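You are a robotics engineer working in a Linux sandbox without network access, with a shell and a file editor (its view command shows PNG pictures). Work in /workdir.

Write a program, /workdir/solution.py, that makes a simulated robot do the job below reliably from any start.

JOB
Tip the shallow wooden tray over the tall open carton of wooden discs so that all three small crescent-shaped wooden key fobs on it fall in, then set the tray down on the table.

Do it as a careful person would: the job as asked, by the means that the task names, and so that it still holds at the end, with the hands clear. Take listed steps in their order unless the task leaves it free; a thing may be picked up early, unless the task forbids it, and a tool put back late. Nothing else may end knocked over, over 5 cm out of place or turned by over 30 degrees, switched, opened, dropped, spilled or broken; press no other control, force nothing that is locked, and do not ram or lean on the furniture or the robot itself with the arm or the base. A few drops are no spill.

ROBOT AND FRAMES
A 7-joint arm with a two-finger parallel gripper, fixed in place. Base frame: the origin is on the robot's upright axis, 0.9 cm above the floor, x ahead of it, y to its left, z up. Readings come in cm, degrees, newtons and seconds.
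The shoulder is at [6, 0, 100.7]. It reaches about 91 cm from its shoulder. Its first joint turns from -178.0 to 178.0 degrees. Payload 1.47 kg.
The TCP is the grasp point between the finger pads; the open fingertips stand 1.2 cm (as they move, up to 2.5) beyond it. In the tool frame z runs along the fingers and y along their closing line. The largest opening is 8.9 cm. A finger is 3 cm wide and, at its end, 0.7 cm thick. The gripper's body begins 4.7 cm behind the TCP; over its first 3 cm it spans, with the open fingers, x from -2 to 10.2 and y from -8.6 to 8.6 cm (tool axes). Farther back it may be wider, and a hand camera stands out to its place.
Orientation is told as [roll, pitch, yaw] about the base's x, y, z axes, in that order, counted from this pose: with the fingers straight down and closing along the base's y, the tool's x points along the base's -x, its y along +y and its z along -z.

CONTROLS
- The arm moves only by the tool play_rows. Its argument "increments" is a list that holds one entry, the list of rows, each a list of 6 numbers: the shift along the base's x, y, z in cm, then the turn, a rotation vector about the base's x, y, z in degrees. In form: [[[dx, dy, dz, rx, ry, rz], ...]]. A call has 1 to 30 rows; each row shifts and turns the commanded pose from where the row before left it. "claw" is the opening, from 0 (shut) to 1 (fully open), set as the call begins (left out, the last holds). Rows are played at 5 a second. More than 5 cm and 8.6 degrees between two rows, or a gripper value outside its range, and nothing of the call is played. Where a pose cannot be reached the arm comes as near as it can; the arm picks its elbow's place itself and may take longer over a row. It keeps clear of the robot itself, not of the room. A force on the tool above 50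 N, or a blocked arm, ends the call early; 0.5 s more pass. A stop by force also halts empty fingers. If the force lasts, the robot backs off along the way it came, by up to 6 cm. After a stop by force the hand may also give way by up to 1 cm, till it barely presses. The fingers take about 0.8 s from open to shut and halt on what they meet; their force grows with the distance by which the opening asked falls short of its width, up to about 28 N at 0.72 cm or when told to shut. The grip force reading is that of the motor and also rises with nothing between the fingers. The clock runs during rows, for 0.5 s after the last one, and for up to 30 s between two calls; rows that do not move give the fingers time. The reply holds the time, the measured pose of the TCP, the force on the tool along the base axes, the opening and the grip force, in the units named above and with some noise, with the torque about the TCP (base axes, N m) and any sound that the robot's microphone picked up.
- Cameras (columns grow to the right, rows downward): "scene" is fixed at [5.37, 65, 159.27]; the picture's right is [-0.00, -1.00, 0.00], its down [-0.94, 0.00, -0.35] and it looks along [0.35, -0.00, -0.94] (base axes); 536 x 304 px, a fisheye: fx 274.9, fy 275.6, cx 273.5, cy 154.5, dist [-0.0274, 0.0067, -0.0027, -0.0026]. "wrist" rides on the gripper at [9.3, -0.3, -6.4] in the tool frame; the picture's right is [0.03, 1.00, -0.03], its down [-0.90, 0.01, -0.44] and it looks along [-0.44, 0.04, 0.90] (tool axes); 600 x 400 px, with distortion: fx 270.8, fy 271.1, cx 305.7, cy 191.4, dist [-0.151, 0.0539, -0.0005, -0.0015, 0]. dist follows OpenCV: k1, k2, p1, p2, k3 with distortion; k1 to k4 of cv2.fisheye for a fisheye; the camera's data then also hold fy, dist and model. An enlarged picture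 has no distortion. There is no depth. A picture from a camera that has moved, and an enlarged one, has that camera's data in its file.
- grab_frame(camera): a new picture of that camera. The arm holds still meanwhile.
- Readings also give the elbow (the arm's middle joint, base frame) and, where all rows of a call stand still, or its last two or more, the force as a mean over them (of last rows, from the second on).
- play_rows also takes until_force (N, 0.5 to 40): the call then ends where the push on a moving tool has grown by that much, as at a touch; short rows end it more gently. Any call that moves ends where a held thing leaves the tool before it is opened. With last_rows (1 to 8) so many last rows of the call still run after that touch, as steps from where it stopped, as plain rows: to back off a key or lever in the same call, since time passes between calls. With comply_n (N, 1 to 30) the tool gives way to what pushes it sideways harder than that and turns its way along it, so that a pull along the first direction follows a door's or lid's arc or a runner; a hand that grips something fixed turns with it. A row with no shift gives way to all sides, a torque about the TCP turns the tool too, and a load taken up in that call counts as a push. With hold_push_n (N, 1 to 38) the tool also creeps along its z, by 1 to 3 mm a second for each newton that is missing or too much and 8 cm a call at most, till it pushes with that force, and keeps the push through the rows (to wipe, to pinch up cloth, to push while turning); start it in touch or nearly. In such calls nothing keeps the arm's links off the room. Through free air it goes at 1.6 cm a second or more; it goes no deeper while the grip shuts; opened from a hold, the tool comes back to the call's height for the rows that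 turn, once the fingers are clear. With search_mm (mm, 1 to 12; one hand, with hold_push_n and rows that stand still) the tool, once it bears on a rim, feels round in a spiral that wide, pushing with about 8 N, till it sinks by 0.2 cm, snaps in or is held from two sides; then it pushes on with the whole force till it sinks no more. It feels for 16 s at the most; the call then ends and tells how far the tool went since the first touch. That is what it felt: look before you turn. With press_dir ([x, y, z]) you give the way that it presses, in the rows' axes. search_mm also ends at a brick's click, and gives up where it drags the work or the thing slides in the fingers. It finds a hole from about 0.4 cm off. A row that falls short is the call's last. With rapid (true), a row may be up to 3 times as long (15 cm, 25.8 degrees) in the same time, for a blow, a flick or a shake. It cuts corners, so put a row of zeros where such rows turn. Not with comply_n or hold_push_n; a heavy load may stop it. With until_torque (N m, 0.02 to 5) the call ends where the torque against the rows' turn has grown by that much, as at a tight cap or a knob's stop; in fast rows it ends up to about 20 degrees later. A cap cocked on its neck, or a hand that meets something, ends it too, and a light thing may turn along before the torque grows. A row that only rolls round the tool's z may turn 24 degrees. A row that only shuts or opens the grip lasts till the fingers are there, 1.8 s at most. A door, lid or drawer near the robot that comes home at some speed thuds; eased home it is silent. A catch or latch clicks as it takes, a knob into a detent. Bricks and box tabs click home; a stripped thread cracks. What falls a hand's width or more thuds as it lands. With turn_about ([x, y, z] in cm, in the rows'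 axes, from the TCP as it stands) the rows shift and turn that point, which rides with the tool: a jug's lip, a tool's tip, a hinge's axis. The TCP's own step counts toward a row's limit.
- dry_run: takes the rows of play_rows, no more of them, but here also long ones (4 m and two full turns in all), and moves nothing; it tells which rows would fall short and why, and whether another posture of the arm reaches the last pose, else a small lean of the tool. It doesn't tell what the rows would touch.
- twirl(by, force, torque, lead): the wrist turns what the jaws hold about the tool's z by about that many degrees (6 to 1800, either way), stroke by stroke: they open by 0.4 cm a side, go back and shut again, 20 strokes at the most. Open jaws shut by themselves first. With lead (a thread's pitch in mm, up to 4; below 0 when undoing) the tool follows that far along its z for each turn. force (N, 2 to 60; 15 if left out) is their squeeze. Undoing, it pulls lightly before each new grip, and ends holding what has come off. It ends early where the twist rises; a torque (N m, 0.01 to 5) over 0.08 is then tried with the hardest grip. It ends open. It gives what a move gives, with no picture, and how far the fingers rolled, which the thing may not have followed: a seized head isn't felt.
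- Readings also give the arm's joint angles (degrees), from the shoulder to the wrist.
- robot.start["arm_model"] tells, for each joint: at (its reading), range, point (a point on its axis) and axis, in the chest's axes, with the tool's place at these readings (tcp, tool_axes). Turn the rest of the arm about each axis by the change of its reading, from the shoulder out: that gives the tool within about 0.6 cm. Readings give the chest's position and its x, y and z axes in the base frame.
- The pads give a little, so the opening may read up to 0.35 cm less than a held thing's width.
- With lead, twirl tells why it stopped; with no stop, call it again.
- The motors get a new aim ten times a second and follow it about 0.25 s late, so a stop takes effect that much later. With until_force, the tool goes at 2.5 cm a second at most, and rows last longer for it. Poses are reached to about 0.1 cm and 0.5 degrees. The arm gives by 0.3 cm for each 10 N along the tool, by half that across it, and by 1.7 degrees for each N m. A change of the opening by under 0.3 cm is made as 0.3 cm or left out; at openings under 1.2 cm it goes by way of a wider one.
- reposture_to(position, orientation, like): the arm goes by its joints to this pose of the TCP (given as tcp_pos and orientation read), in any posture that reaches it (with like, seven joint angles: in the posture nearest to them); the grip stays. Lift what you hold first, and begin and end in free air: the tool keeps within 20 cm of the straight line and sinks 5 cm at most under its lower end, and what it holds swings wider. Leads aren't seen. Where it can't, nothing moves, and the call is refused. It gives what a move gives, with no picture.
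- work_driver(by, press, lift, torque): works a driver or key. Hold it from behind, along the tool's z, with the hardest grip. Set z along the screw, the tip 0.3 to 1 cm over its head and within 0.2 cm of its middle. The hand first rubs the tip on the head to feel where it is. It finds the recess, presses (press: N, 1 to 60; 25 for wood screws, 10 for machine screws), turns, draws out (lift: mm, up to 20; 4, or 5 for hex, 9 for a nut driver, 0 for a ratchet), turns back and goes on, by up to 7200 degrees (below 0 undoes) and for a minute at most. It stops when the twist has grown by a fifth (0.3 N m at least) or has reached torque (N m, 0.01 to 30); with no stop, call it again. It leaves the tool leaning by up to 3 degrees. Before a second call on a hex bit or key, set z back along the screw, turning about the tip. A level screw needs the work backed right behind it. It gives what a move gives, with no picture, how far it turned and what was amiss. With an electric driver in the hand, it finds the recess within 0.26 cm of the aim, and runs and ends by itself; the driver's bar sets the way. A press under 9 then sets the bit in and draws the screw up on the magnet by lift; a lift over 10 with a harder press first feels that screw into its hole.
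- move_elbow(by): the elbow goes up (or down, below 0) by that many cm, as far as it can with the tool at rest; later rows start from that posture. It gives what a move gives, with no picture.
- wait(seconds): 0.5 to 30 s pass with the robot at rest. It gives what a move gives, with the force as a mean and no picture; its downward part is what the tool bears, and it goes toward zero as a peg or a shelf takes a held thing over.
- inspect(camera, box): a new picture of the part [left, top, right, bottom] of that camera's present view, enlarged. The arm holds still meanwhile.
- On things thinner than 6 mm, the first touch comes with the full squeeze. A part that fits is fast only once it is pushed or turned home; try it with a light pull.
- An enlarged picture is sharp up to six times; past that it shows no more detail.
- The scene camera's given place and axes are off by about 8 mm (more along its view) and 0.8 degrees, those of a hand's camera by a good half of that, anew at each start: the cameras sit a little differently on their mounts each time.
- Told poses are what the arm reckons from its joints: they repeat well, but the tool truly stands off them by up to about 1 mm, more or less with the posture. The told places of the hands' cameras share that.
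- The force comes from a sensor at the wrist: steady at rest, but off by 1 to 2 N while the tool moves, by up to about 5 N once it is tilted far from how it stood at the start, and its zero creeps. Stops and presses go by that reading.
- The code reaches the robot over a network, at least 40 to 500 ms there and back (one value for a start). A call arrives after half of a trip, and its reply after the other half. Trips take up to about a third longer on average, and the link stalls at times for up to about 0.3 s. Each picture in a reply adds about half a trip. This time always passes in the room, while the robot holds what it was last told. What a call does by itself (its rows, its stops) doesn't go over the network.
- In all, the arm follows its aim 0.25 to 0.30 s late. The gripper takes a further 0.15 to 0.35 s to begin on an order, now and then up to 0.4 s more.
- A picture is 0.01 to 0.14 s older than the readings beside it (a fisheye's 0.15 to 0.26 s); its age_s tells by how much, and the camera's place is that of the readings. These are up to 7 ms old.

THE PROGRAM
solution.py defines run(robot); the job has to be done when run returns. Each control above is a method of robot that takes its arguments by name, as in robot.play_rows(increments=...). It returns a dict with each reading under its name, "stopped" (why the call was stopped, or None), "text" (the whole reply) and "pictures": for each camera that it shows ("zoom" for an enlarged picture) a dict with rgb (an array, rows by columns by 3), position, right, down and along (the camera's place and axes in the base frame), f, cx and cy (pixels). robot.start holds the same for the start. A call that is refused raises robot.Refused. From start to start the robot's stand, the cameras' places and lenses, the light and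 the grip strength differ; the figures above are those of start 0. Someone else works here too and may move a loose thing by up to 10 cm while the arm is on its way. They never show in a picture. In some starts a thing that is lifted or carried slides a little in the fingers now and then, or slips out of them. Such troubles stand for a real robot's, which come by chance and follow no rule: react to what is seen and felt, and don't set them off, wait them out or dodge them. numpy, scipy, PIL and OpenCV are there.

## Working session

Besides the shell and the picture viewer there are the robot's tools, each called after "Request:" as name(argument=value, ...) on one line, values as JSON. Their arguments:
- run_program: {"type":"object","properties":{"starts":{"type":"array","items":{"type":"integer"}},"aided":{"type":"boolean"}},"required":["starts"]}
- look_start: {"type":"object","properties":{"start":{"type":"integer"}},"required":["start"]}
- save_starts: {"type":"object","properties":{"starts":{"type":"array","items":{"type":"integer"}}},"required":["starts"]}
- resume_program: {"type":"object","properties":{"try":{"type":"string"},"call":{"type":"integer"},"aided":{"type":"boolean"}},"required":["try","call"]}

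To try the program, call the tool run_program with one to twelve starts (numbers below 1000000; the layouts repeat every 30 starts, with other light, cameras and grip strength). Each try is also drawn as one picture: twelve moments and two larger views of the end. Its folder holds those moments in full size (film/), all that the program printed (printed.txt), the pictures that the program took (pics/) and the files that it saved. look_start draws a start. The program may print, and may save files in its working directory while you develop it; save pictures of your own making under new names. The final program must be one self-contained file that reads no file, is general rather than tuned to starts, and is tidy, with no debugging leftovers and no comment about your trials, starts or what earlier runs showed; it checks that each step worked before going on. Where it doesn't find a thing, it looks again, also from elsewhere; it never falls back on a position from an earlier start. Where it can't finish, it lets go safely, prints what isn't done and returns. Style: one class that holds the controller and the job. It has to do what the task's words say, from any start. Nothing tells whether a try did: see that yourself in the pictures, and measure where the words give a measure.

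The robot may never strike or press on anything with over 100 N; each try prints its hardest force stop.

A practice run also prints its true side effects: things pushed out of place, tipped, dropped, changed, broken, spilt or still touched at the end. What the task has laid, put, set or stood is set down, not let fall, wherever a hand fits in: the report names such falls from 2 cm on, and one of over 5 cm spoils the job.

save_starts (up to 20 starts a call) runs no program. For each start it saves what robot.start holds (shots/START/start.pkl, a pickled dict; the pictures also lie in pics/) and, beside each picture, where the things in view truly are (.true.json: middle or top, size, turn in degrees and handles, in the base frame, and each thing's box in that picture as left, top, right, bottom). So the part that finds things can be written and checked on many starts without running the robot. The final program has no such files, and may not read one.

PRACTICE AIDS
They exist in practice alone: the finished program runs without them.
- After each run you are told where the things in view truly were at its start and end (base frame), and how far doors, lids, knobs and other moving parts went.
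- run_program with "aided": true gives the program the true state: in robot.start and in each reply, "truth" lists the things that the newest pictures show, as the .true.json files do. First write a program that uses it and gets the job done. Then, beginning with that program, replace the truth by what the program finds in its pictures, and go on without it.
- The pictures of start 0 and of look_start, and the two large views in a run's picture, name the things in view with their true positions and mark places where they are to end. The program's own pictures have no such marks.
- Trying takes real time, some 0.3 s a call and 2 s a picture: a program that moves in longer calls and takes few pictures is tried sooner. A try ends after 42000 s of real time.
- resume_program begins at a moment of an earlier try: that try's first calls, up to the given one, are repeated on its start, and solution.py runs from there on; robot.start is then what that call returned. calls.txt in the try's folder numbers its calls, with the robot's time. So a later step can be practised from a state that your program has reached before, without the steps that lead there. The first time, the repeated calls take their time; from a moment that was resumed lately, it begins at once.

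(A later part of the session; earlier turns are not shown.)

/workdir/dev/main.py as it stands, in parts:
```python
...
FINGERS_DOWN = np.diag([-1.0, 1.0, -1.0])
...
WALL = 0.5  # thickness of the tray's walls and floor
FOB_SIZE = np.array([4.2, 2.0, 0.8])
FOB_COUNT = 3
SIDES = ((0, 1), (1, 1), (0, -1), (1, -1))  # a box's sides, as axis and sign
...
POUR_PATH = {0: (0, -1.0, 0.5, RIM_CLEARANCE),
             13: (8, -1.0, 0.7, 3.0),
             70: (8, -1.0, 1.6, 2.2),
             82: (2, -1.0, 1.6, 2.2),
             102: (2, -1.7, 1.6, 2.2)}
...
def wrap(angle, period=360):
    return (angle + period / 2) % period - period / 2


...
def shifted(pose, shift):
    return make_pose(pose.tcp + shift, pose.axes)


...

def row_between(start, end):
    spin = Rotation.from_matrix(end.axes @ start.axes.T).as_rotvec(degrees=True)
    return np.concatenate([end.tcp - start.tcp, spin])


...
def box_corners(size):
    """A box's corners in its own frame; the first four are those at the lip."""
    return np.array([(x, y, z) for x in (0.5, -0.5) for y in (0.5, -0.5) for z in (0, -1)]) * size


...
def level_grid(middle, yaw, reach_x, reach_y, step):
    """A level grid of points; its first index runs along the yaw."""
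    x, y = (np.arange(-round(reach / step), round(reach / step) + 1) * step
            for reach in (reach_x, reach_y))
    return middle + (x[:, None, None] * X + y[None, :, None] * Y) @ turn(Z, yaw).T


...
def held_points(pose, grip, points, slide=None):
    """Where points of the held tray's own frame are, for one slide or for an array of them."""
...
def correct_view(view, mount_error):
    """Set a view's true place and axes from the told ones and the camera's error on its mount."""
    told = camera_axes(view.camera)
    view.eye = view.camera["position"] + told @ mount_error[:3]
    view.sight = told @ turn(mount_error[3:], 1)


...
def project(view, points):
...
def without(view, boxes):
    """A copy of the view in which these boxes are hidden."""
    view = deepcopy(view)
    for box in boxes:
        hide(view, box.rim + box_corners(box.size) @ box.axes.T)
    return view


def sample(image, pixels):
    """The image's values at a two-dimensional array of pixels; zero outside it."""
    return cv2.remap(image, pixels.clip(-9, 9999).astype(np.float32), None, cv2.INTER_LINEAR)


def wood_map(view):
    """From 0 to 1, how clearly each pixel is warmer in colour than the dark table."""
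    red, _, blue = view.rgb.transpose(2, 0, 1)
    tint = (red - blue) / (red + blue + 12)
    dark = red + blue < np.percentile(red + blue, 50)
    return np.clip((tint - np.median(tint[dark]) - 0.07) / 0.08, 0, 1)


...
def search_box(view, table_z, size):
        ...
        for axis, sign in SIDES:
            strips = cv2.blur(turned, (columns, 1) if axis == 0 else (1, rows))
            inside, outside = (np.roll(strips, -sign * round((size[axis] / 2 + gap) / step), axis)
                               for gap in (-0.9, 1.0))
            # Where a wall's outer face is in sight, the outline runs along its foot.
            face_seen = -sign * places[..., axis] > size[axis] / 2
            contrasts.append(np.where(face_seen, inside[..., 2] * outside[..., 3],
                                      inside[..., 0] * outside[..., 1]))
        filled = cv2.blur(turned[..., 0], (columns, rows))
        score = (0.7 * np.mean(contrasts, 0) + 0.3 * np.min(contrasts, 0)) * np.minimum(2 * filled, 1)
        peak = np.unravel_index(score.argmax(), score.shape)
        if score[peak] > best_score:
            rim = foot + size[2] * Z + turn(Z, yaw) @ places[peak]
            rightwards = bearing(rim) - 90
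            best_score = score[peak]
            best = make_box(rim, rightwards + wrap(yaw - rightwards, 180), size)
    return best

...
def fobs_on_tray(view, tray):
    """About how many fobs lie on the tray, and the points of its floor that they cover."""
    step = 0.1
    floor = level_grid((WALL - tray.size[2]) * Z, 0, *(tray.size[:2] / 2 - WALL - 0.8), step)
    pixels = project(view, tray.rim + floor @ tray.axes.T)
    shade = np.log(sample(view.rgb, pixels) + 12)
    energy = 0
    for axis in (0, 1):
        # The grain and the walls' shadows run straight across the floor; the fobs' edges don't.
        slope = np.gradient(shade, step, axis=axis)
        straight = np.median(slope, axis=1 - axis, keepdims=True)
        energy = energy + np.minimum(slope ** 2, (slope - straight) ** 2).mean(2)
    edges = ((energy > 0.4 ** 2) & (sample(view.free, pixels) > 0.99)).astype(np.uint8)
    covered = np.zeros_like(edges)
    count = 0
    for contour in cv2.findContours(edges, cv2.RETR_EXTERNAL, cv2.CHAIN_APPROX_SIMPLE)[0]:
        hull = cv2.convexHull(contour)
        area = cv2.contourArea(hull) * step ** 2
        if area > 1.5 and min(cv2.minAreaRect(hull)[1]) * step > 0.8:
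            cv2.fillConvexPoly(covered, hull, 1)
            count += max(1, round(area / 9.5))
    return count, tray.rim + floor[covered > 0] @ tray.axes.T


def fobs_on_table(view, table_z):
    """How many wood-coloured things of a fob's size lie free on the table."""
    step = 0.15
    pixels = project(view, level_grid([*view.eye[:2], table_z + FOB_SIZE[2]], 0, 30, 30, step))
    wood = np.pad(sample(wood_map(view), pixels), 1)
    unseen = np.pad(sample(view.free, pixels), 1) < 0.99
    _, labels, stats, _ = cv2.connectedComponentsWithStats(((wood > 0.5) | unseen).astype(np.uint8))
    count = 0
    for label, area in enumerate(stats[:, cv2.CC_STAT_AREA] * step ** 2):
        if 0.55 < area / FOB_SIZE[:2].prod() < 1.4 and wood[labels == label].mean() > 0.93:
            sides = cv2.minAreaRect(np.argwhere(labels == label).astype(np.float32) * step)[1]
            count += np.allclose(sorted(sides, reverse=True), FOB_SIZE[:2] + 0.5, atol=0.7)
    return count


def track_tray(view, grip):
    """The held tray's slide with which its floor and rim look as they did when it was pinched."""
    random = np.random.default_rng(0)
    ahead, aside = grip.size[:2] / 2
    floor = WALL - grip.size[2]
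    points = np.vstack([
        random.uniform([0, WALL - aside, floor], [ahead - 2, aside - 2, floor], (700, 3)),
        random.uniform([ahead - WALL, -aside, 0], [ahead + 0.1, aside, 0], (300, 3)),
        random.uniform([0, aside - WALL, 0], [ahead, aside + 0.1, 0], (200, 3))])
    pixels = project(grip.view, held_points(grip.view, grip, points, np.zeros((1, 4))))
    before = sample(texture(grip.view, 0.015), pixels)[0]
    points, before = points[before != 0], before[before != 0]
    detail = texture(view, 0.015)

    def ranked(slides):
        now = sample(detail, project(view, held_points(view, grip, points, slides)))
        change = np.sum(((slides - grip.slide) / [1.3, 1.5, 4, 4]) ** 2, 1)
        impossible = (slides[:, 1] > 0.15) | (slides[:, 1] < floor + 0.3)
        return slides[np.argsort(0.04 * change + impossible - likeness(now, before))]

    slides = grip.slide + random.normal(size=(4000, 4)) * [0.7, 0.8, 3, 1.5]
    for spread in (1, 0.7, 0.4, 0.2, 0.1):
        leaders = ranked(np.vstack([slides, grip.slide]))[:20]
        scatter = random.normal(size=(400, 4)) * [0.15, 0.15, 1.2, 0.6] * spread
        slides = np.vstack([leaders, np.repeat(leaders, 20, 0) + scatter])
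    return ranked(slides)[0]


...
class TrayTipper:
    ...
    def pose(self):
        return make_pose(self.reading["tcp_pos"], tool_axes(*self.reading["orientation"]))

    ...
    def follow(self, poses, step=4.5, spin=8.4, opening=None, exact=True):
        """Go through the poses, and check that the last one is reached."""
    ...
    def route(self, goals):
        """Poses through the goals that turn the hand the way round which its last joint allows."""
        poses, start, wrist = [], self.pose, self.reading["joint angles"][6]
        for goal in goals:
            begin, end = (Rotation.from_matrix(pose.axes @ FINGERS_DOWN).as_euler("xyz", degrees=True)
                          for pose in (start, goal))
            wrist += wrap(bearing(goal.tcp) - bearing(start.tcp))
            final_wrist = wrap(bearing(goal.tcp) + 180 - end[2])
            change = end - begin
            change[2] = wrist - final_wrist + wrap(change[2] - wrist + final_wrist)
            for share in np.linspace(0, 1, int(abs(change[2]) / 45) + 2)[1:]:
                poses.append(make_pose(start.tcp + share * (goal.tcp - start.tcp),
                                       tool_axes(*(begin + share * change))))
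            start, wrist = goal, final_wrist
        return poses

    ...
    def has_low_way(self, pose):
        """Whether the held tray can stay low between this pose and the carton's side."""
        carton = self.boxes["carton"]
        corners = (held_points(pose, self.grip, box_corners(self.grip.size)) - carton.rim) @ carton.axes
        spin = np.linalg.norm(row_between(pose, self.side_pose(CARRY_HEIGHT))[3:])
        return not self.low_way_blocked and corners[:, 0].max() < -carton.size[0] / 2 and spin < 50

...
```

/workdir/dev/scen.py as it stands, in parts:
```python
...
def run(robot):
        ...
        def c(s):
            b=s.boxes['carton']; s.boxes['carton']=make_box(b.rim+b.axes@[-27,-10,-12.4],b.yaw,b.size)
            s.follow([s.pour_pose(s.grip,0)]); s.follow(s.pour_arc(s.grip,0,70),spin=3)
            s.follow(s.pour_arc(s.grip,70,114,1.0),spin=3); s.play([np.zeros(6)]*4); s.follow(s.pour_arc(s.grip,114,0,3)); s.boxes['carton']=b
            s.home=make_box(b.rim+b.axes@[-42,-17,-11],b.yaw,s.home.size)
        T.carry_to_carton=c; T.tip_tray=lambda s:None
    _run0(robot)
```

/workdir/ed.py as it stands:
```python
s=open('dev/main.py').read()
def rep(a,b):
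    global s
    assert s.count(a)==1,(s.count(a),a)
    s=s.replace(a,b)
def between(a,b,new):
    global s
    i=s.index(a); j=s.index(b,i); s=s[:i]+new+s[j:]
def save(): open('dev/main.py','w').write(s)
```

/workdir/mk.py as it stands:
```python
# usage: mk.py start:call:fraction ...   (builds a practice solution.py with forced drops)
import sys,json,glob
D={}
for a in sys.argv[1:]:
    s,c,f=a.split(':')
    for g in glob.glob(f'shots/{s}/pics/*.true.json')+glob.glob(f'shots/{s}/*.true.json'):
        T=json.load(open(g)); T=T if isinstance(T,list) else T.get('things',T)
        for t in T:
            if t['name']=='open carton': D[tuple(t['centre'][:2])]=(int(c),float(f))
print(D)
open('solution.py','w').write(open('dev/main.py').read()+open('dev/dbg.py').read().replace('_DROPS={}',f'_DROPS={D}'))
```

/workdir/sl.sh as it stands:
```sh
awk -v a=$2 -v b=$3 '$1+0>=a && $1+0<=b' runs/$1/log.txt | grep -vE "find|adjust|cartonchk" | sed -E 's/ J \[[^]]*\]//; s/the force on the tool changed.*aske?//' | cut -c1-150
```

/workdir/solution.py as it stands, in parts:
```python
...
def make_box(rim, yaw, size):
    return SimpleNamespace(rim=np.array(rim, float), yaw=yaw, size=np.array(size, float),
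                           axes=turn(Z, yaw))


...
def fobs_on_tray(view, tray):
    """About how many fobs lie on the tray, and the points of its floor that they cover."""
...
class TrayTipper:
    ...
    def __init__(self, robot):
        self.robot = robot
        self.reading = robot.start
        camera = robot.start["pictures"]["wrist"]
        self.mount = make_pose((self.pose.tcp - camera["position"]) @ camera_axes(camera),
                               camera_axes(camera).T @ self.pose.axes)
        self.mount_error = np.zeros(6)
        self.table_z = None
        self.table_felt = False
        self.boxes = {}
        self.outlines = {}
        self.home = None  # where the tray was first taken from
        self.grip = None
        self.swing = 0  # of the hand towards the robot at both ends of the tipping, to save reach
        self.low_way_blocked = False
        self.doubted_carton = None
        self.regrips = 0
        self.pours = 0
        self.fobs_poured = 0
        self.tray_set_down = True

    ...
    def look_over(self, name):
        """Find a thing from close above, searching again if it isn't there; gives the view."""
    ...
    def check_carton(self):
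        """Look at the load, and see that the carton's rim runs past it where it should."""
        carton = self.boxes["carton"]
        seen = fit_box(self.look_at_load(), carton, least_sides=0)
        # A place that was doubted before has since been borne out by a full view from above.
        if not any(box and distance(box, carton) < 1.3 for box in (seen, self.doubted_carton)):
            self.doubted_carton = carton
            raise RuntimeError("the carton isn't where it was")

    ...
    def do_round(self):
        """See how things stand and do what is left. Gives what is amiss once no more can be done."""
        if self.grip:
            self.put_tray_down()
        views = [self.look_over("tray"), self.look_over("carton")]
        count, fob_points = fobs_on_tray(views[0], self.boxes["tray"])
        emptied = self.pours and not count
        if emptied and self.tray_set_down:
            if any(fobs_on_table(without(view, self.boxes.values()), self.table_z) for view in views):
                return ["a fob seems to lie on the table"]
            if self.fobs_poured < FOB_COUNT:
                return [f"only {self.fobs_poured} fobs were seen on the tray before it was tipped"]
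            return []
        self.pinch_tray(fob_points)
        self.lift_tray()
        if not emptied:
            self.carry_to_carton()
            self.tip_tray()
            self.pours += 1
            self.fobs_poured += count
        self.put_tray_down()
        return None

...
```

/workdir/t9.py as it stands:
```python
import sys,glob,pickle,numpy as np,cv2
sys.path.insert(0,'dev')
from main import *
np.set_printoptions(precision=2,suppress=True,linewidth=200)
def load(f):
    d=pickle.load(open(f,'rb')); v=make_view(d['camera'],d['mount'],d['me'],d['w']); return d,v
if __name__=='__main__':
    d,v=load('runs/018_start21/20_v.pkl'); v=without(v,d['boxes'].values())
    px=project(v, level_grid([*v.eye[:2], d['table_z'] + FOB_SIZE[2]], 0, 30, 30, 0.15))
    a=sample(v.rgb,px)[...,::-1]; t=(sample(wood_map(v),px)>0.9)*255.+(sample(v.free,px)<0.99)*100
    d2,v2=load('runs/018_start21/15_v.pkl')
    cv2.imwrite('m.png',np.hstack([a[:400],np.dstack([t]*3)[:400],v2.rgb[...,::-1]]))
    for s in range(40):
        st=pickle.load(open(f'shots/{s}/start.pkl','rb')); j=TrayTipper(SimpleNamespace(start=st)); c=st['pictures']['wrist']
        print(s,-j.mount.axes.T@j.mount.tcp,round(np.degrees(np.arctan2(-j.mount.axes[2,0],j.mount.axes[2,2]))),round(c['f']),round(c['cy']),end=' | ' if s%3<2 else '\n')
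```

View /workdir/runs/025_start36/film.png

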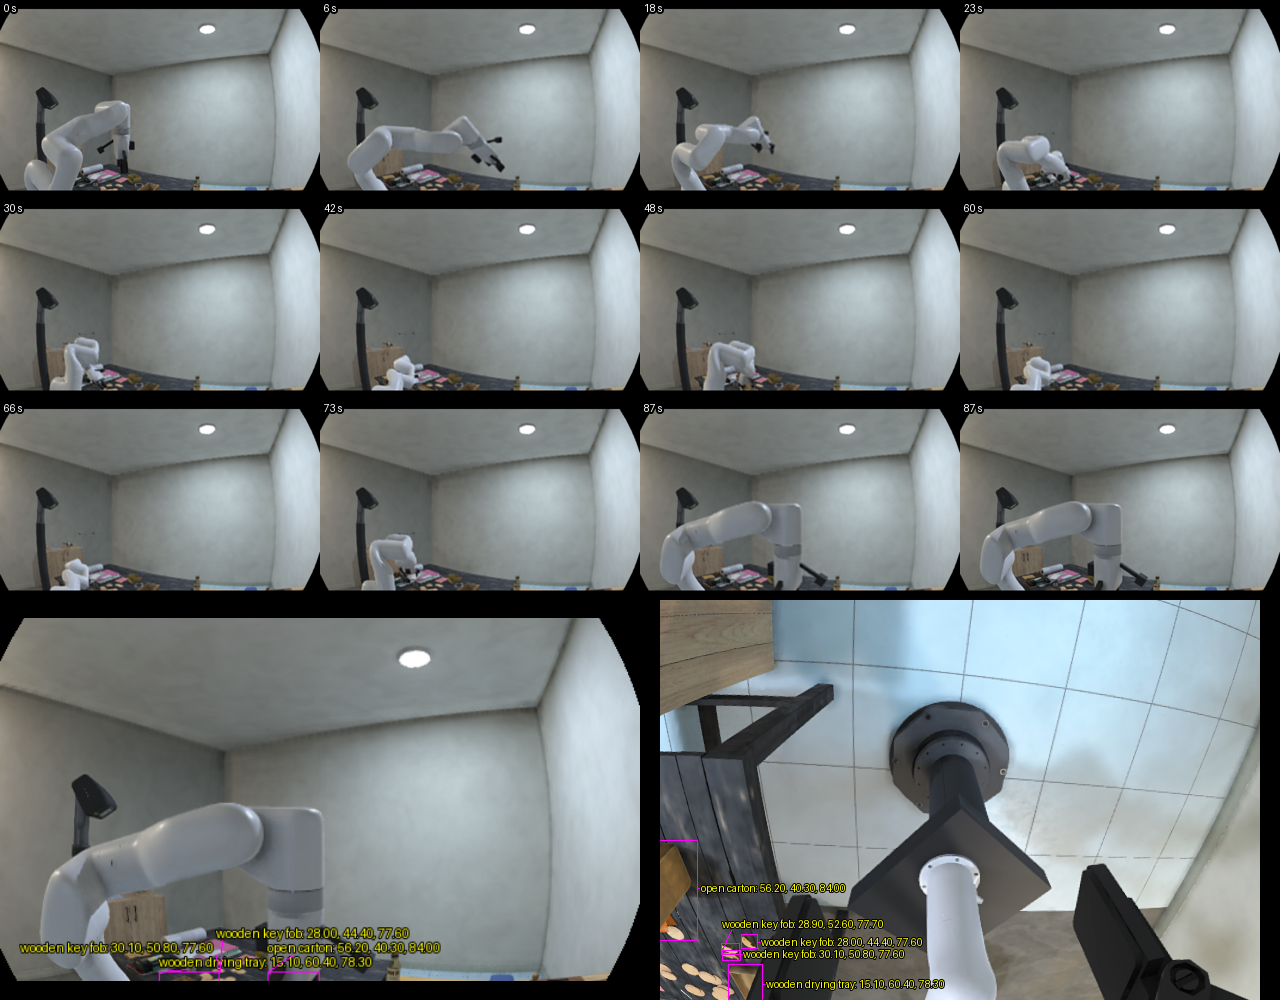

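```bash
cd /workdir && cat t12.py; cat pv.py; python3 pv.py m.png 2 600 runs/025_start36/13_v.pkl runs/025_start36/14_v.pkl
```

```text
from t9 import *
from multiprocessing import Pool
def one(f):
    d,v=load(f)
    if d['w']<8 or len(d['boxes'])<2 or v.eye[2]-d['table_z']>46: return None
    return f,fobs_on_table(without(v,d['boxes'].values()),d['table_z'])
R=[x for x in Pool(4).map(one,[f for r in sys.argv[1:] for f in glob.glob(r+'/*_v.pkl')]) if x]
print(len(R),[x for x in R if x[1]])
import sys,cv2,numpy as np,pickle
sys.path.insert(0,'dev')
import main as M
out,cols,w=sys.argv[1],int(sys.argv[2]),int(sys.argv[3])
ims=[]
for f in sys.argv[4:]:
    d=pickle.load(open(f,'rb'))
    im=np.ascontiguousarray(d['camera']['rgb'][:,:,::-1])
    im=cv2.resize(im,(w,w*2//3),interpolation=cv2.INTER_AREA).copy(); cv2.putText(im,f[5:-4],(3,w*2//3-6),0,0.45,(0,255,255),1); ims.append(im)
while len(ims)%cols: ims.append(ims[0]*0)
cv2.imwrite(out,np.vstack([np.hstack(ims[i:i+cols]) for i in range(0,len(ims),cols)]))
```

View /workdir/m.png

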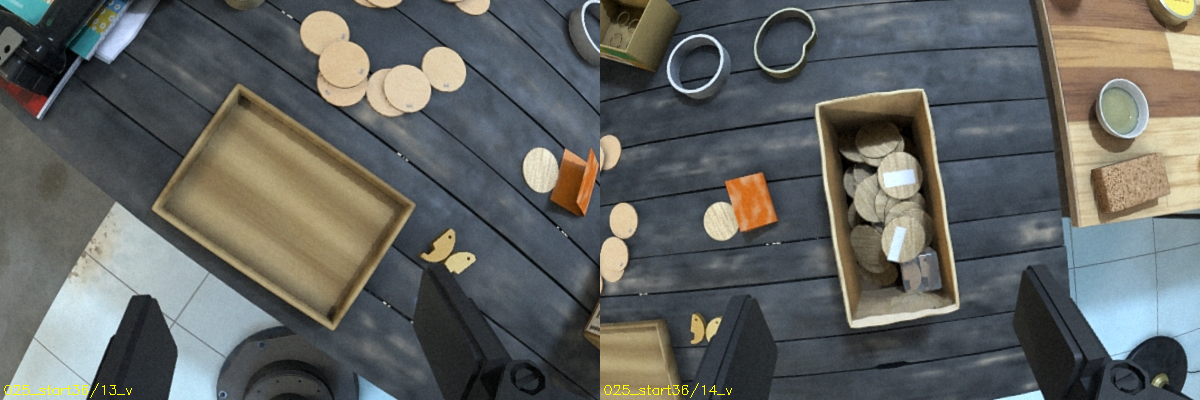

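```bash
cd /workdir && cat t9.py | head -20; cat > e2.py <<'EOF'
from ed import *
between('def fobs_on_table(','def track_tray(','''def fobs_on_table(before, after, table_z):
    """Whether wood of the size of a fob or a few lies where an earlier view showed bare table."""
    step = 0.2
    grid = level_grid([*after.eye[:2], table_z], 0, 28, 28, step)
    bare = sample((1 - wood_map(before)) * before.free, project(before, grid)) > 0.6
    wood = sample(wood_map(after) * after.free, project(after, grid)) > 0.95
    new = cv2.erode(bare.astype(np.uint8), np.ones((5, 5))) & wood
    new = cv2.morphologyEx(new, cv2.MORPH_OPEN, np.ones((5, 5)))
    shares = cv2.connectedComponentsWithStats(new)[2][1:, cv2.CC_STAT_AREA] * step ** 2 / FOB_AREA
    return bool(np.any((shares > 0.3) & (shares < 0.8 * FOB_COUNT)))


''')
rep('FOB_SIZE = np.array([4.2, 2.0, 0.8])\n','FOB_AREA = 9.5  # with its shadow\n')
rep('round(area / 9.5)','round(area / FOB_AREA)')
save()
EOF
python3 e2.py; cat > t13.py <<'EOF'
from t9 import *
from multiprocessing import Pool
def one(r):
    V=[]
    for f in sorted(glob.glob(r+'/*_v.pkl')):
        try: d,v=load(f)
        except Exception as e: continue
        if d['w']<8 or len(d['boxes'])<2: continue
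        c=d['boxes']['carton']
        if np.linalg.norm(v.eye-c.rim-29*Z)<3: V.append((f,d,v))
    if len(V)<2: return None
    (f0,d0,v0),(f1,d1,v1)=V[0],V[-1]
    correct_view(v0,d0['me'])
    return r[5:],fobs_on_table(without(v0,d0['boxes'].values()),without(v1,d1['boxes'].values()),d1['table_z']),round(float(np.linalg.norm(v0.eye-v1.eye)),1)
R=[x for x in Pool(4).map(one,sys.argv[1:]) if x]
print(len(R),[x for x in R if x[1]],max(x[2] for x in R))
EOF
python3 t13.py runs/01[5-9]_* runs/02*
```

```text
import sys,glob,pickle,numpy as np,cv2
sys.path.insert(0,'dev')
from main import *
np.set_printoptions(precision=2,suppress=True,linewidth=200)
def load(f):
    d=pickle.load(open(f,'rb')); v=make_view(d['camera'],d['mount'],d['me'],d['w']); return d,v
if __name__=='__main__':
    d,v=load('runs/018_start21/20_v.pkl'); v=without(v,d['boxes'].values())
    px=project(v, level_grid([*v.eye[:2], d['table_z'] + FOB_SIZE[2]], 0, 30, 30, 0.15))
    a=sample(v.rgb,px)[...,::-1]; t=(sample(wood_map(v),px)>0.9)*255.+(sample(v.free,px)<0.99)*100
    d2,v2=load('runs/018_start21/15_v.pkl')
    cv2.imwrite('m.png',np.hstack([a[:400],np.dstack([t]*3)[:400],v2.rgb[...,::-1]]))
    for s in range(40):
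        st=pickle.load(open(f'shots/{s}/start.pkl','rb')); j=TrayTipper(SimpleNamespace(start=st)); c=st['pictures']['wrist']
        print(s,-j.mount.axes.T@j.mount.tcp,round(np.degrees(np.arctan2(-j.mount.axes[2,0],j.mount.axes[2,2]))),round(c['f']),round(c['cy']),end=' | ' if s%3<2 else '\n')
54 [] 2.7
```

```bash
cd /workdir && cat > t14.py <<'EOF'
from t9 import *
r='runs/025_start36'
V=[]
for f in sorted(glob.glob(r+'/*_v.pkl')):
    d,v=load(f)
    if d['w']<8 or len(d['boxes'])<2: continue
    if np.linalg.norm(v.eye-d['boxes']['carton'].rim-29*Z)<3: V.append((f,d,without(v,d['boxes'].values())))
print([x[0] for x in V])
out=[]
for f,d,v in V[:2]:
    g=level_grid([*V[1][2].eye[:2],d['table_z']],0,28,28,0.15); px=project(v,g)
    out.append(sample(v.rgb,px)[...,::-1]*(0.4+0.6*sample(v.free,px))[...,None]); out.append(np.dstack([sample(wood_map(v)*v.free,px)*255]*3))
cv2.imwrite('m.png',np.hstack(out))
EOF
python3 t14.py
```

```text
['runs/025_start36/08_v.pkl', 'runs/025_start36/14_v.pkl', 'runs/025_start36/15_v.pkl'][ WARN:0@0.321] global loadsave.cpp:1063 imwrite_ Unsupported depth image for selected encoder is fallbacked to CV_8U.
```

View /workdir/m.png

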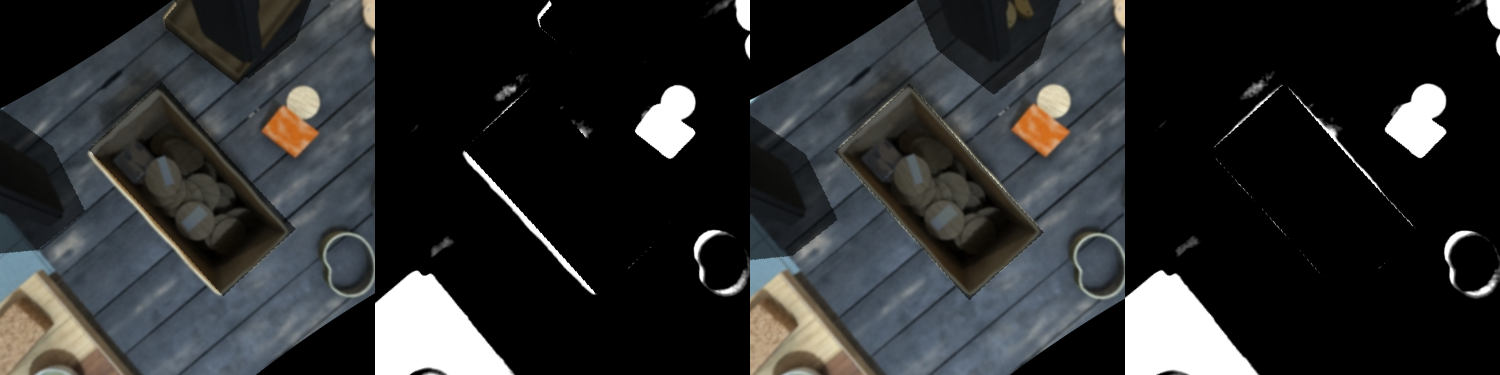

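```bash
cd /workdir && cat > e3.py <<'EOF'
from ed import *
between('''        views = [self.look_over("tray"), self.look_over("carton")]''','''            if self.fobs_poured < FOB_COUNT:''','''        tray_view, carton_view = self.look_over("tray"), self.look_over("carton")
        count, fob_points = fobs_on_tray(tray_view, self.boxes["tray"])
        surroundings = without(carton_view, self.boxes.values())
        self.first_surroundings = self.first_surroundings or surroundings
        emptied = self.pours and not count
        if emptied and self.tray_set_down:
            if fobs_on_table(self.first_surroundings, surroundings, self.table_z):
                return ["a fob seems to lie on the table beside the carton"]
''')
rep('''        self.doubted_carton = None
''','''        self.doubted_carton = None
        self.first_surroundings = None  # a view of the table round the carton
''')
save()
EOF
python3 e3.py; python3 - <<'EOF'
s=open('dev/scen.py').read()
s=s.replace("[-27,-10,-12.4]","[14,0,0]").replace("            s.home=make_box(b.rim+b.axes@[-42,-17,-11],b.yaw,s.home.size)\n","")
open('dev/scen.py','w').write(s)
EOF
python3 mk.py && cat dev/scen.py >> solution.py
```

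```text
{}
```

Request:
run_program(starts=[36], aided=true)

```text
start 36: the program ran to its end; ended at 203 s after 281 calls; force stops 0; side effects: blank tape tipped; blank was pushed out of place; blank was pushed out of place; blank was pushed out of place; blank was pushed out of place; blank was pushed out of place; picture: runs/026_start36/film.png
truly, at the start (base frame, cm): wooden drying tray middle [27.8, 48.2, 78.3], turned -38.0 degrees; open carton middle [56.2, 40.3, 84.0], turned -48.0 degrees; wooden key fob middle [27.9, 48.2, 78.1], turned 52.0 degrees; wooden key fob middle [24.7, 50.7, 78.1], turned 52.0 degrees; wooden key fob middle [31.0, 45.7, 78.1], turned 52.0 degrees
truly, at the end (base frame, cm): wooden drying tray middle [28.6, 47.2, 78.3], turned -38.0 degrees; open carton middle [74.7, 26.4, 84.0], turned -32.0 degrees; wooden key fob middle [23.7, 53.0, 78.1], turned 86.0 degrees
Trouble: the arm fell short of a pose.
Trouble: the arm fell short of a pose.
Trouble: the arm fell short of a pose.
Trouble: the arm fell short of a pose.
Trouble: found no hold on the tray with which the arm can tip it over the carton.
Trouble: found no hold on the tray with which the arm can tip it over the carton.
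Trouble: found no hold on the tray with which the arm can tip it over the carton.
Trouble: found no hold on the tray with which the arm can tip it over the carton.
Trouble: found no hold on the tray with which the arm can tip it over the carton.
Trouble: found no hold on the tray with which the arm can tip it over the carton.
Not done: the fobs aren't tipped in.
```

```bash
cd /workdir && sh sl.sh 026_start36 36 75 | cut -c1-130; cat > e4.py <<'EOF'
from ed import *
rep('''            self.doubted_carton = carton
''','''            self.doubted_carton, self.low_way_blocked = carton, True
''')
save()
EOF
python3 e4.py; sed -i 's/\[14,0,0\]/[12,-7,0]/' dev/scen.py; python3 mk.py && cat dev/scen.py >> solution.py
```

```text
 36.1   mv 3 [23.0, 43.3, 80.56] [0.2, 44.9, 142.0] 0.51 26.2   [27.8, 48.2, 78.3]
 37.9   mv 5 [21.83, 43.6, 83.6] [0.5, 44.9, 142.3] 0.49 26.7   [26.6, 48.5, 81.3]
 39.9   mv 9 [53.12, 34.24, 97.28] [-0.4, 45.2, 131.5] 0.51 26.8   [58.7, 38.2, 94.6]
 42.4   mv 27 [58.35, 28.17, 103.66] [-8.8, -25.0, 136.7] 0.49 26.8   [61.9, 34.6, 102.5]
 48.4   mv 17 [61.87, 25.57, 101.8] [-3.6, -51.0, 134.8] 0.49 26.6  ['out of reach, approached as far as the arm can: row 11 (row 
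 51.3   mv 8 [61.86, 25.43, 101.59] [-3.6, -51.6, 135.0] 0.49 26.7  ['out of reach, approached as far as the arm can: row 1 (row 1
 52.4 TROUBLE the arm fell short of a pose
 52.4   mv 3 [61.63, 25.51, 102.44] [-3.6, -51.7, 134.9] 0.49 27.0  ['out of reach, approached as far as the arm can: row 1 (row 1
 53.2   mv 3 [61.59, 25.49, 102.68] [-3.5, -51.6, 134.8] 0.49 27.2  ['out of reach, approached as far as the arm can: row 1 (row 1
 54.1 TROUBLE the arm fell short of a pose
 54.1   mv 3 [61.26, 25.4, 104.01] [-3.6, -51.6, 134.7] 0.49 27.3   [64.3, 32.2, 103.4]
 55.5   mv 15 [42.01, 33.8, 97.5] [0.3, 44.7, 132.6] 0.51 26.8   [48.5, 36.7, 94.4]
 59.2 track [ 0.1 -0.5  1.4 -1.2] true shift [ 1.6   0.   -0.87] err [-1.52 -0.01  0.25] tilt 7
 59.2   mv 7 [41.69, 33.78, 84.3] [0.5, 46.4, 132.6] 0.51 26.5   [48.2, 36.6, 81.0]
 62.0   mv 9 [22.85, 43.39, 84.3] [1.1, 46.3, 142.5] 0.51 26.7   [28.7, 47.3, 80.4]
 64.5 track [ 0.8 -0.9  0.3 -3.3] true shift [ 1.42 -0.06 -1.6 ] err [-0.61  0.02  0.28] tilt 4
 64.5   mv 2 [22.33, 43.78, 83.78] [0.0, 45.1, 142.2] 0.51 26.9   [28.1, 47.8, 80.0]
 66.4   mv 16 [22.4, 43.75, 81.7] [-0.2, 45.2, 142.0] 0.49 26.5 stopped in row 10:   [28.2, 47.8, 78.3]
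 69.2   mv 3 [22.4, 43.75, 81.7] [-0.2, 45.2, 142.0] 3.0 0.0   [28.2, 47.8, 78.3]
 70.9   mv 5 [22.37, 43.8, 96.6] [-0.2, 45.2, 142.1] 3.0 0.1   [28.2, 47.8, 78.3]
 72.5   mv 16 [25.64, 44.38, 98.74] [0.3, 30.6, -114.0] 8.83 0.1   [28.2, 47.8, 78.3]
{}
```

Request:
run_program(starts=[36], aided=true)

```text
start 36: the program ran to its end; ended at 130 s after 104 calls; force stops 0; side effects: blank tape tipped; blank was pushed out of place; blank was pushed out of place; blank was pushed out of place; carton was pushed out of place; blank was pushed out of place; picture: runs/027_start36/film.png
truly, at the start (base frame, cm): wooden drying tray middle [27.8, 48.2, 78.3], turned -38.0 degrees; open carton middle [56.2, 40.3, 84.0], turned -48.0 degrees; wooden key fob middle [27.9, 48.2, 78.1], turned 52.0 degrees; wooden key fob middle [24.7, 50.7, 78.1], turned 52.0 degrees; wooden key fob middle [31.0, 45.7, 78.1], turned 52.0 degrees
truly, at the end (base frame, cm): wooden drying tray middle [27.7, 48.2, 78.3], turned -39.0 degrees; open carton middle [64.3, 34.1, 84.0], turned -20.0 degrees
Trouble: the tray left the fingers.
Done: the fobs are tipped into the carton and the tray is on the table.
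```

```bash
cd /workdir && sh sl.sh 027_start36 36 135 | cut -c1-150; ls runs/027_start36/*.pkl | wc -l
```

```text
 36.4   mv 3 [22.99, 43.27, 80.56] [0.3, 44.9, 141.7] 0.49 26.7   [27.8, 48.2, 78.3]
 38.3   mv 5 [21.83, 43.59, 83.56] [0.4, 44.9, 141.7] 0.0 23.0 stopped in row 5: the held thing left the tool; the commanded pose is   [26.9, 48.2, 78
 40.1 TROUBLE the tray left the fingers
 40.1   mv 4 [21.78, 43.58, 96.62] [0.4, 44.9, 141.7] 0.0 22.8   [26.9, 48.2, 78.3]
 41.6   mv 16 [24.52, 44.63, 98.72] [0.0, 30.7, -113.0] 8.88 0.0   [26.9, 48.2, 78.3]
 45.6   mv 8 [52.59, 37.74, 109.73] [-0.1, 30.5, -141.0] 8.88 0.0   [26.9, 48.2, 78.3]
 48.3 fobs 3 3148
 48.3 plan (45, 0) 0
 48.3   mv 11 [21.86, 43.37, 95.52] [-0.2, 44.9, 140.1] 3.05 0.1   [26.9, 48.2, 78.3]
 52.0   mv 4 [22.09, 43.36, 84.44] [-0.1, 45.3, 140.3] 3.05 0.1   [26.9, 48.2, 78.3]
 53.7   mv 2 [22.03, 43.38, 83.21] [0.1, 44.7, 140.4] 3.05 0.0   [26.9, 48.2, 78.3]
 55.0   mv 12 [22.0, 43.38, 80.53] [0.1, 44.7, 140.3] 3.05 0.2 stopped in row 12:   [26.9, 48.2, 78.3]
 58.2   mv 1 [22.01, 43.39, 80.54] [0.1, 44.7, 140.4] 3.05 0.0   [26.9, 48.2, 78.3]
 59.1   mv 3 [21.99, 43.34, 80.53] [0.1, 44.7, 140.4] 0.49 27.2   [26.9, 48.1, 78.3]
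 61.0   mv 5 [20.81, 43.71, 83.59] [0.3, 44.7, 140.5] 0.51 26.7   [25.7, 48.5, 81.3]
 62.9   mv 9 [46.66, 31.06, 97.26] [0.2, 45.1, 132.5] 0.51 26.8   [52.2, 35.0, 94.6]
 65.4   mv 27 [51.78, 25.01, 103.65] [-8.4, -25.2, 136.1] 0.51 26.3   [55.4, 31.3, 103.0]
 71.4   mv 17 [57.56, 20.24, 100.63] [-5.7, -69.3, 137.7] 0.49 26.5  ['heard: thud'] [60.7, 26.8, 101.3]
 75.5   mv 4 [57.54, 20.26, 100.62] [-5.7, -69.2, 137.6] 0.49 26.7   [60.7, 26.8, 101.2]
 77.0   mv 17 [46.53, 31.18, 96.76] [0.3, 44.6, 132.0] 0.51 27.0   [52.1, 35.1, 94.1]
 81.1   mv 2 [46.53, 31.15, 97.29] [0.3, 44.5, 131.9] 0.51 26.8   [52.1, 35.0, 94.6]
 82.1 track [ 0.1 -0.4  0.4 -0.7] true shift [ 0.12  0.03 -0.36] err [-0.04 -0.03 -0.11] tilt 1
 82.1   mv 13 [32.3, 44.26, 84.26] [0.8, 45.1, 132.8] 0.51 26.4   [37.8, 48.2, 81.5]
 86.3   mv 5 [22.77, 43.32, 84.14] [0.2, 44.7, 141.4] 0.51 27.1   [27.6, 48.1, 81.4]
 88.0 track [ 0.2 -0.5  0.9 -0.2] true shift [ 0.07  0.05 -0.37] err [ 0.11 -0.05 -0.14] tilt 1
 88.0   mv 2 [22.79, 43.4, 82.61] [0.6, 45.8, 141.7] 0.51 26.6   [27.7, 48.1, 79.9]
 89.9   mv 16 [22.81, 43.42, 80.95] [0.1, 45.5, 141.3] 0.49 26.9 stopped in row 9:   [27.7, 48.2, 78.3]
 92.4   mv 3 [22.81, 43.42, 80.95] [0.1, 45.5, 141.3] 3.0 0.0   [27.7, 48.2, 78.3]
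 94.3   mv 5 [22.76, 43.41, 96.68] [0.4, 45.6, 141.6] 3.0 0.2   [27.7, 48.2, 78.3]
 96.0   mv 16 [25.61, 44.37, 98.6] [-0.2, 30.6, -114.3] 8.88 0.1   [27.7, 48.2, 78.3]
100.0 elbow [5.08, -2.49, 130.3] [67.3, -15.3, -1.2, 142.2, -0.6, 22.5, 0.8] None clock: 101.4 | tcp_pos: [25.63, 44.35, 98.62] | orientation: [-0.3, 
101.4   mv 8 [52.56, 37.74, 109.66] [0.3, 30.6, -141.3] 8.88 0.0   [27.7, 48.2, 78.3]
104.1   mv 7 [33.55, 41.5, 122.4] [0.0, 40.6, -115.6] 8.88 0.1   [27.7, 48.2, 78.3]
106.6   mv 5 [20.92, 47.62, 122.39] [-0.1, 40.6, -116.1] 8.88 0.0   [27.7, 48.2, 78.3]
108.7   mv 4 [13.52, 49.15, 122.41] [-0.1, 40.7, -91.0] 8.88 0.3   [27.7, 48.2, 78.3]
111.3   mv 5 [-0.52, 49.53, 122.3] [-0.1, 40.6, -91.1] 8.88 0.2   [27.7, 48.2, 78.3]
113.3   mv 15 [48.49, 25.8, 122.46] [0.3, 40.4, -141.0] 8.88 0.0   [27.7, 48.2, 78.3]
118.0   mv 5 [39.65, 36.81, 122.39] [-0.5, 40.7, -141.1] 8.88 0.2   [27.7, 48.2, 78.3]
120.1   mv 7 [60.04, 32.14, 110.18] [0.1, 30.5, -149.3] 8.88 0.0   [27.7, 48.2, 78.3]
123.3 fobs 0 0
123.3 strays False
123.3   mv 2 [60.17, 32.24, 109.97] [0.1, 30.5, -149.8] 8.88 0.0   [27.7, 48.2, 78.3]
124.9   mv 3 [60.19, 32.2, 118.0] [0.1, 30.5, -149.8] 8.88 0.1   [27.7, 48.2, 78.3]
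126.6   mv 15 [34.9, -25.07, 119.95] [0.0, 0.2, 139.8] 8.88 0.1   [27.7, 48.2, 78.3]
30
```

```bash
cd /workdir && sed -i 's/            s.follow(\[s.pour_pose(s.grip,0)\]); /            s.rise_to(s.pour_pose(s.grip,0).tcp[2]); s.follow([s.pour_pose(s.grip,0)]); /' dev/scen.py; grep -n rise_to dev/scen.py; python3 mk.py && cat dev/scen.py >> solution.py
```

```text
31:            s.rise_to(s.pour_pose(s.grip,0).tcp[2]); s.follow([s.pour_pose(s.grip,0)]); s.follow(s.pour_arc(s.grip,0,70),spin=3)
{}
```

Request:
run_program(starts=[36], aided=true)

```text
start 36: the program ran to its end; ended at 116 s after 84 calls; force stops 0; side effects: fob on the floor; fob on the floor; picture: runs/028_start36/film.png
truly, at the start (base frame, cm): wooden drying tray middle [27.8, 48.2, 78.3], turned -38.0 degrees; open carton middle [56.2, 40.3, 84.0], turned -48.0 degrees; wooden key fob middle [27.9, 48.2, 78.1], turned 52.0 degrees; wooden key fob middle [24.7, 50.7, 78.1], turned 52.0 degrees; wooden key fob middle [31.0, 45.7, 78.1], turned 52.0 degrees
truly, at the end (base frame, cm): wooden drying tray middle [27.7, 48.1, 78.3], turned -39.0 degrees; open carton middle [56.2, 40.3, 84.0], turned -48.0 degrees; wooden key fob middle [48.1, 44.1, 0.7], turned 75.0 degrees; wooden key fob middle [65.4, 24.1, 77.6], turned 38.0 degrees
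Trouble: the tray left the fingers.
Not done: a fob seems to lie on the table beside the carton.
```

```bash
cd /workdir && awk 'length>100{print FILENAME": "FNR": "length": "$0}' dev/main.py; python3 -m pyflakes dev/main.py 2>&1 | head; grep -n "FOB_SIZE" dev/main.py
```

```text
dev/main.py: 127: 101:                            offset=pinch @ view.axes, pinch=(view.tcp + pinch - tray.rim) @ tray.axes,
dev/main.py: 264: 102:         score = (0.7 * np.mean(contrasts, 0) + 0.3 * np.min(contrasts, 0)) * np.minimum(2 * filled, 1)
dev/main.py: 490: 102:             begin, end = (Rotation.from_matrix(pose.axes @ FINGERS_DOWN).as_euler("xyz", degrees=True)
dev/main.py: 638: 104:         corners = (held_points(pose, self.grip, box_corners(self.grip.size)) - carton.rim) @ carton.axes
dev/main.py: 645: 102:         roll, *aim = (np.interp(tilt, list(POUR_PATH), column) for column in zip(*POUR_PATH.values()))
dev/main.py: 701: 101:         raise RuntimeError("found no hold on the tray with which the arm can tip it over the carton")
dev/main.py: 801: 104:             self.follow([shifted(pose, count * step) for count, pose in enumerate(arc, 1)], exact=False)
dev/main.py: 825: 101:         """See how things stand and do what is left. Gives what is amiss once no more can be done."""
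python3.13: No module named pyflakes
```

```bash
cd /workdir && cat > e5.py <<'EOF'
from ed import *
rep('''                           offset=pinch @ view.axes, pinch=(view.tcp + pinch - tray.rim) @ tray.axes,
                           slide=np.zeros(4))''','''                           pinch=(view.tcp + pinch - tray.rim) @ tray.axes,
                           offset=pinch @ view.axes, slide=np.zeros(4))''')
rep('''        filled = cv2.blur(turned[..., 0], (columns, rows))
        score = (0.7 * np.mean(contrasts, 0) + 0.3 * np.min(contrasts, 0)) * np.minimum(2 * filled, 1)''','''        filled = np.minimum(2 * cv2.blur(turned[..., 0], (columns, rows)), 1)
        score = (0.7 * np.mean(contrasts, 0) + 0.3 * np.min(contrasts, 0)) * filled''')
between('''            begin, end = (Rotation.from_matrix(pose.axes''','''            wrist += wrap(''','''            begin, end = tool_angles(start.axes), tool_angles(goal.axes)
''')
rep('''def row_between(start, end):''','''def tool_angles(axes):
    return Rotation.from_matrix(axes @ FINGERS_DOWN).as_euler("xyz", degrees=True)


def row_between(start, end):''')
rep('''        corners = (held_points(pose, self.grip, box_corners(self.grip.size)) - carton.rim) @ carton.axes
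''','''        corners = held_points(pose, self.grip, box_corners(self.grip.size))
        farthest = np.max((corners - carton.rim) @ carton.axes @ X)
''')
rep('''corners[:, 0].max() < -carton.size[0] / 2''','''farthest < -carton.size[0] / 2''')
rep('''        roll, *aim = (np.interp(tilt, list(POUR_PATH), column) for column in zip(*POUR_PATH.values()))''','''        columns = zip(*POUR_PATH.values())
        roll, *aim = (np.interp(tilt, list(POUR_PATH), column) for column in columns)''')
rep('found no hold on the tray with which the arm can tip it over the carton','found no hold with which the arm can tip the tray over the carton')
rep('''            self.follow([shifted(pose, count * step) for count, pose in enumerate(arc, 1)], exact=False)''','''            way = [shifted(pose, count * step) for count, pose in enumerate(arc, 1)]
            self.follow(way, exact=False)''')
rep('See how things stand and do what is left. Gives what is amiss once no more can be done.','See how things stand and do what is left; gives what is amiss once that is all.')
save()
EOF
python3 e5.py; awk 'length>100' dev/main.py; cp dev/main.py dev/main_v6.py; cp dev/main.py solution.py; python3 -c "import solution"
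```

```text
(no output)
```

Request:
run_program(starts=[122])

```text
start 122: the program ran to its end; ended at 166 s after 188 calls; force stops 0; side effects: none; picture: runs/029_start122/film.png
truly, at the start (base frame, cm): wooden drying tray middle [35.2, 46.3, 78.5], turned -43.0 degrees; open carton middle [62.5, 37.5, 84.1], turned -49.0 degrees; wooden key fob middle [35.3, 46.2, 78.3], turned 47.0 degrees; wooden key fob middle [32.4, 49.0, 78.3], turned 47.0 degrees; wooden key fob middle [38.2, 43.5, 78.3], turned 47.0 degrees
truly, at the end (base frame, cm): wooden drying tray middle [35.1, 46.6, 78.5], turned -44.0 degrees; open carton middle [62.5, 37.5, 84.1], turned -49.0 degrees; wooden key fob middle [65.4, 35.5, 85.2], turned 56.0 degrees; wooden key fob middle [68.5, 37.8, 84.6], turned 41.0 degrees; wooden key fob middle [72.2, 40.1, 80.0], turned 42.0 degrees; white tape strip middle [60.0, 34.3, 85.5], turned 17.0 degrees; narrow-taped wooden blank middle [60.7, 34.0, 85.1], turned -49.0 degrees; wooden blank middle [62.1, 34.8, 84.6], turned 22.0 degrees; wooden blank middle [61.8, 33.7, 84.5], turned -10.0 degrees; wooden blank middle [62.8, 38.9, 84.9], turned 159.0 degrees; wooden blank middle [63.5, 36.8, 84.6], turned 26.0 degrees; white tape strip middle [66.2, 37.9, 85.4], turned -49.0 degrees; wooden blank middle [63.2, 35.5, 84.4], turned 85.0 degrees; wide-taped wooden blank middle [66.4, 38.0, 85.1], turned -54.0 degrees; wooden blank middle [62.2, 36.7, 83.4], turned 7.0 degrees; wooden blank middle [58.0, 37.0, 82.8], turned 47.0 degrees
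Trouble: found no trace of the tray or the carton on the table.
Trouble: the tray has slid in the fingers.
Done: the fobs are tipped into the carton and the tray is on the table.
```

```bash
cd /workdir && ls runs/029_start122/pics | head -8; ls runs/029_start122/pics | wc -l; cat runs/029_start122/pics/$(ls runs/029_start122/pics | grep wrist.json | sed -n 2p); python3 - <<'EOF'
import cv2,glob,numpy as np
F=sorted(glob.glob('runs/029_start122/pics/*wrist.png'))[:24]
ims=[]
for f in F:
    im=cv2.resize(cv2.imread(f),(300,200),interpolation=cv2.INTER_AREA); cv2.putText(im,f[-13:-10],(3,195),0,0.5,(0,255,255),1); ims.append(im)
cv2.imwrite('m.png',np.vstack([np.hstack(ims[i:i+6]) for i in range(0,24,6)]))
EOF
```

```text
000_scene.json
000_scene.png
000_wrist.json
000_wrist.png
003_wrist.json
003_wrist.png
008_wrist.json
008_wrist.png
88
{"position": [17.04, 51.29, 132.63], "right": [0.9985, -0.0547, -0.0043], "down": [-0.0546, -0.9827, -0.1768], "along": [0.0055, 0.1768, -0.9842], "f": 320.1, "cx": 309.4, "cy": 202.0, "fy": 321.3, "dist": [-0.1613, 0.0355, 0.0001, 0.0005, 0], "model": "radial", "age_s": 0.046}
```

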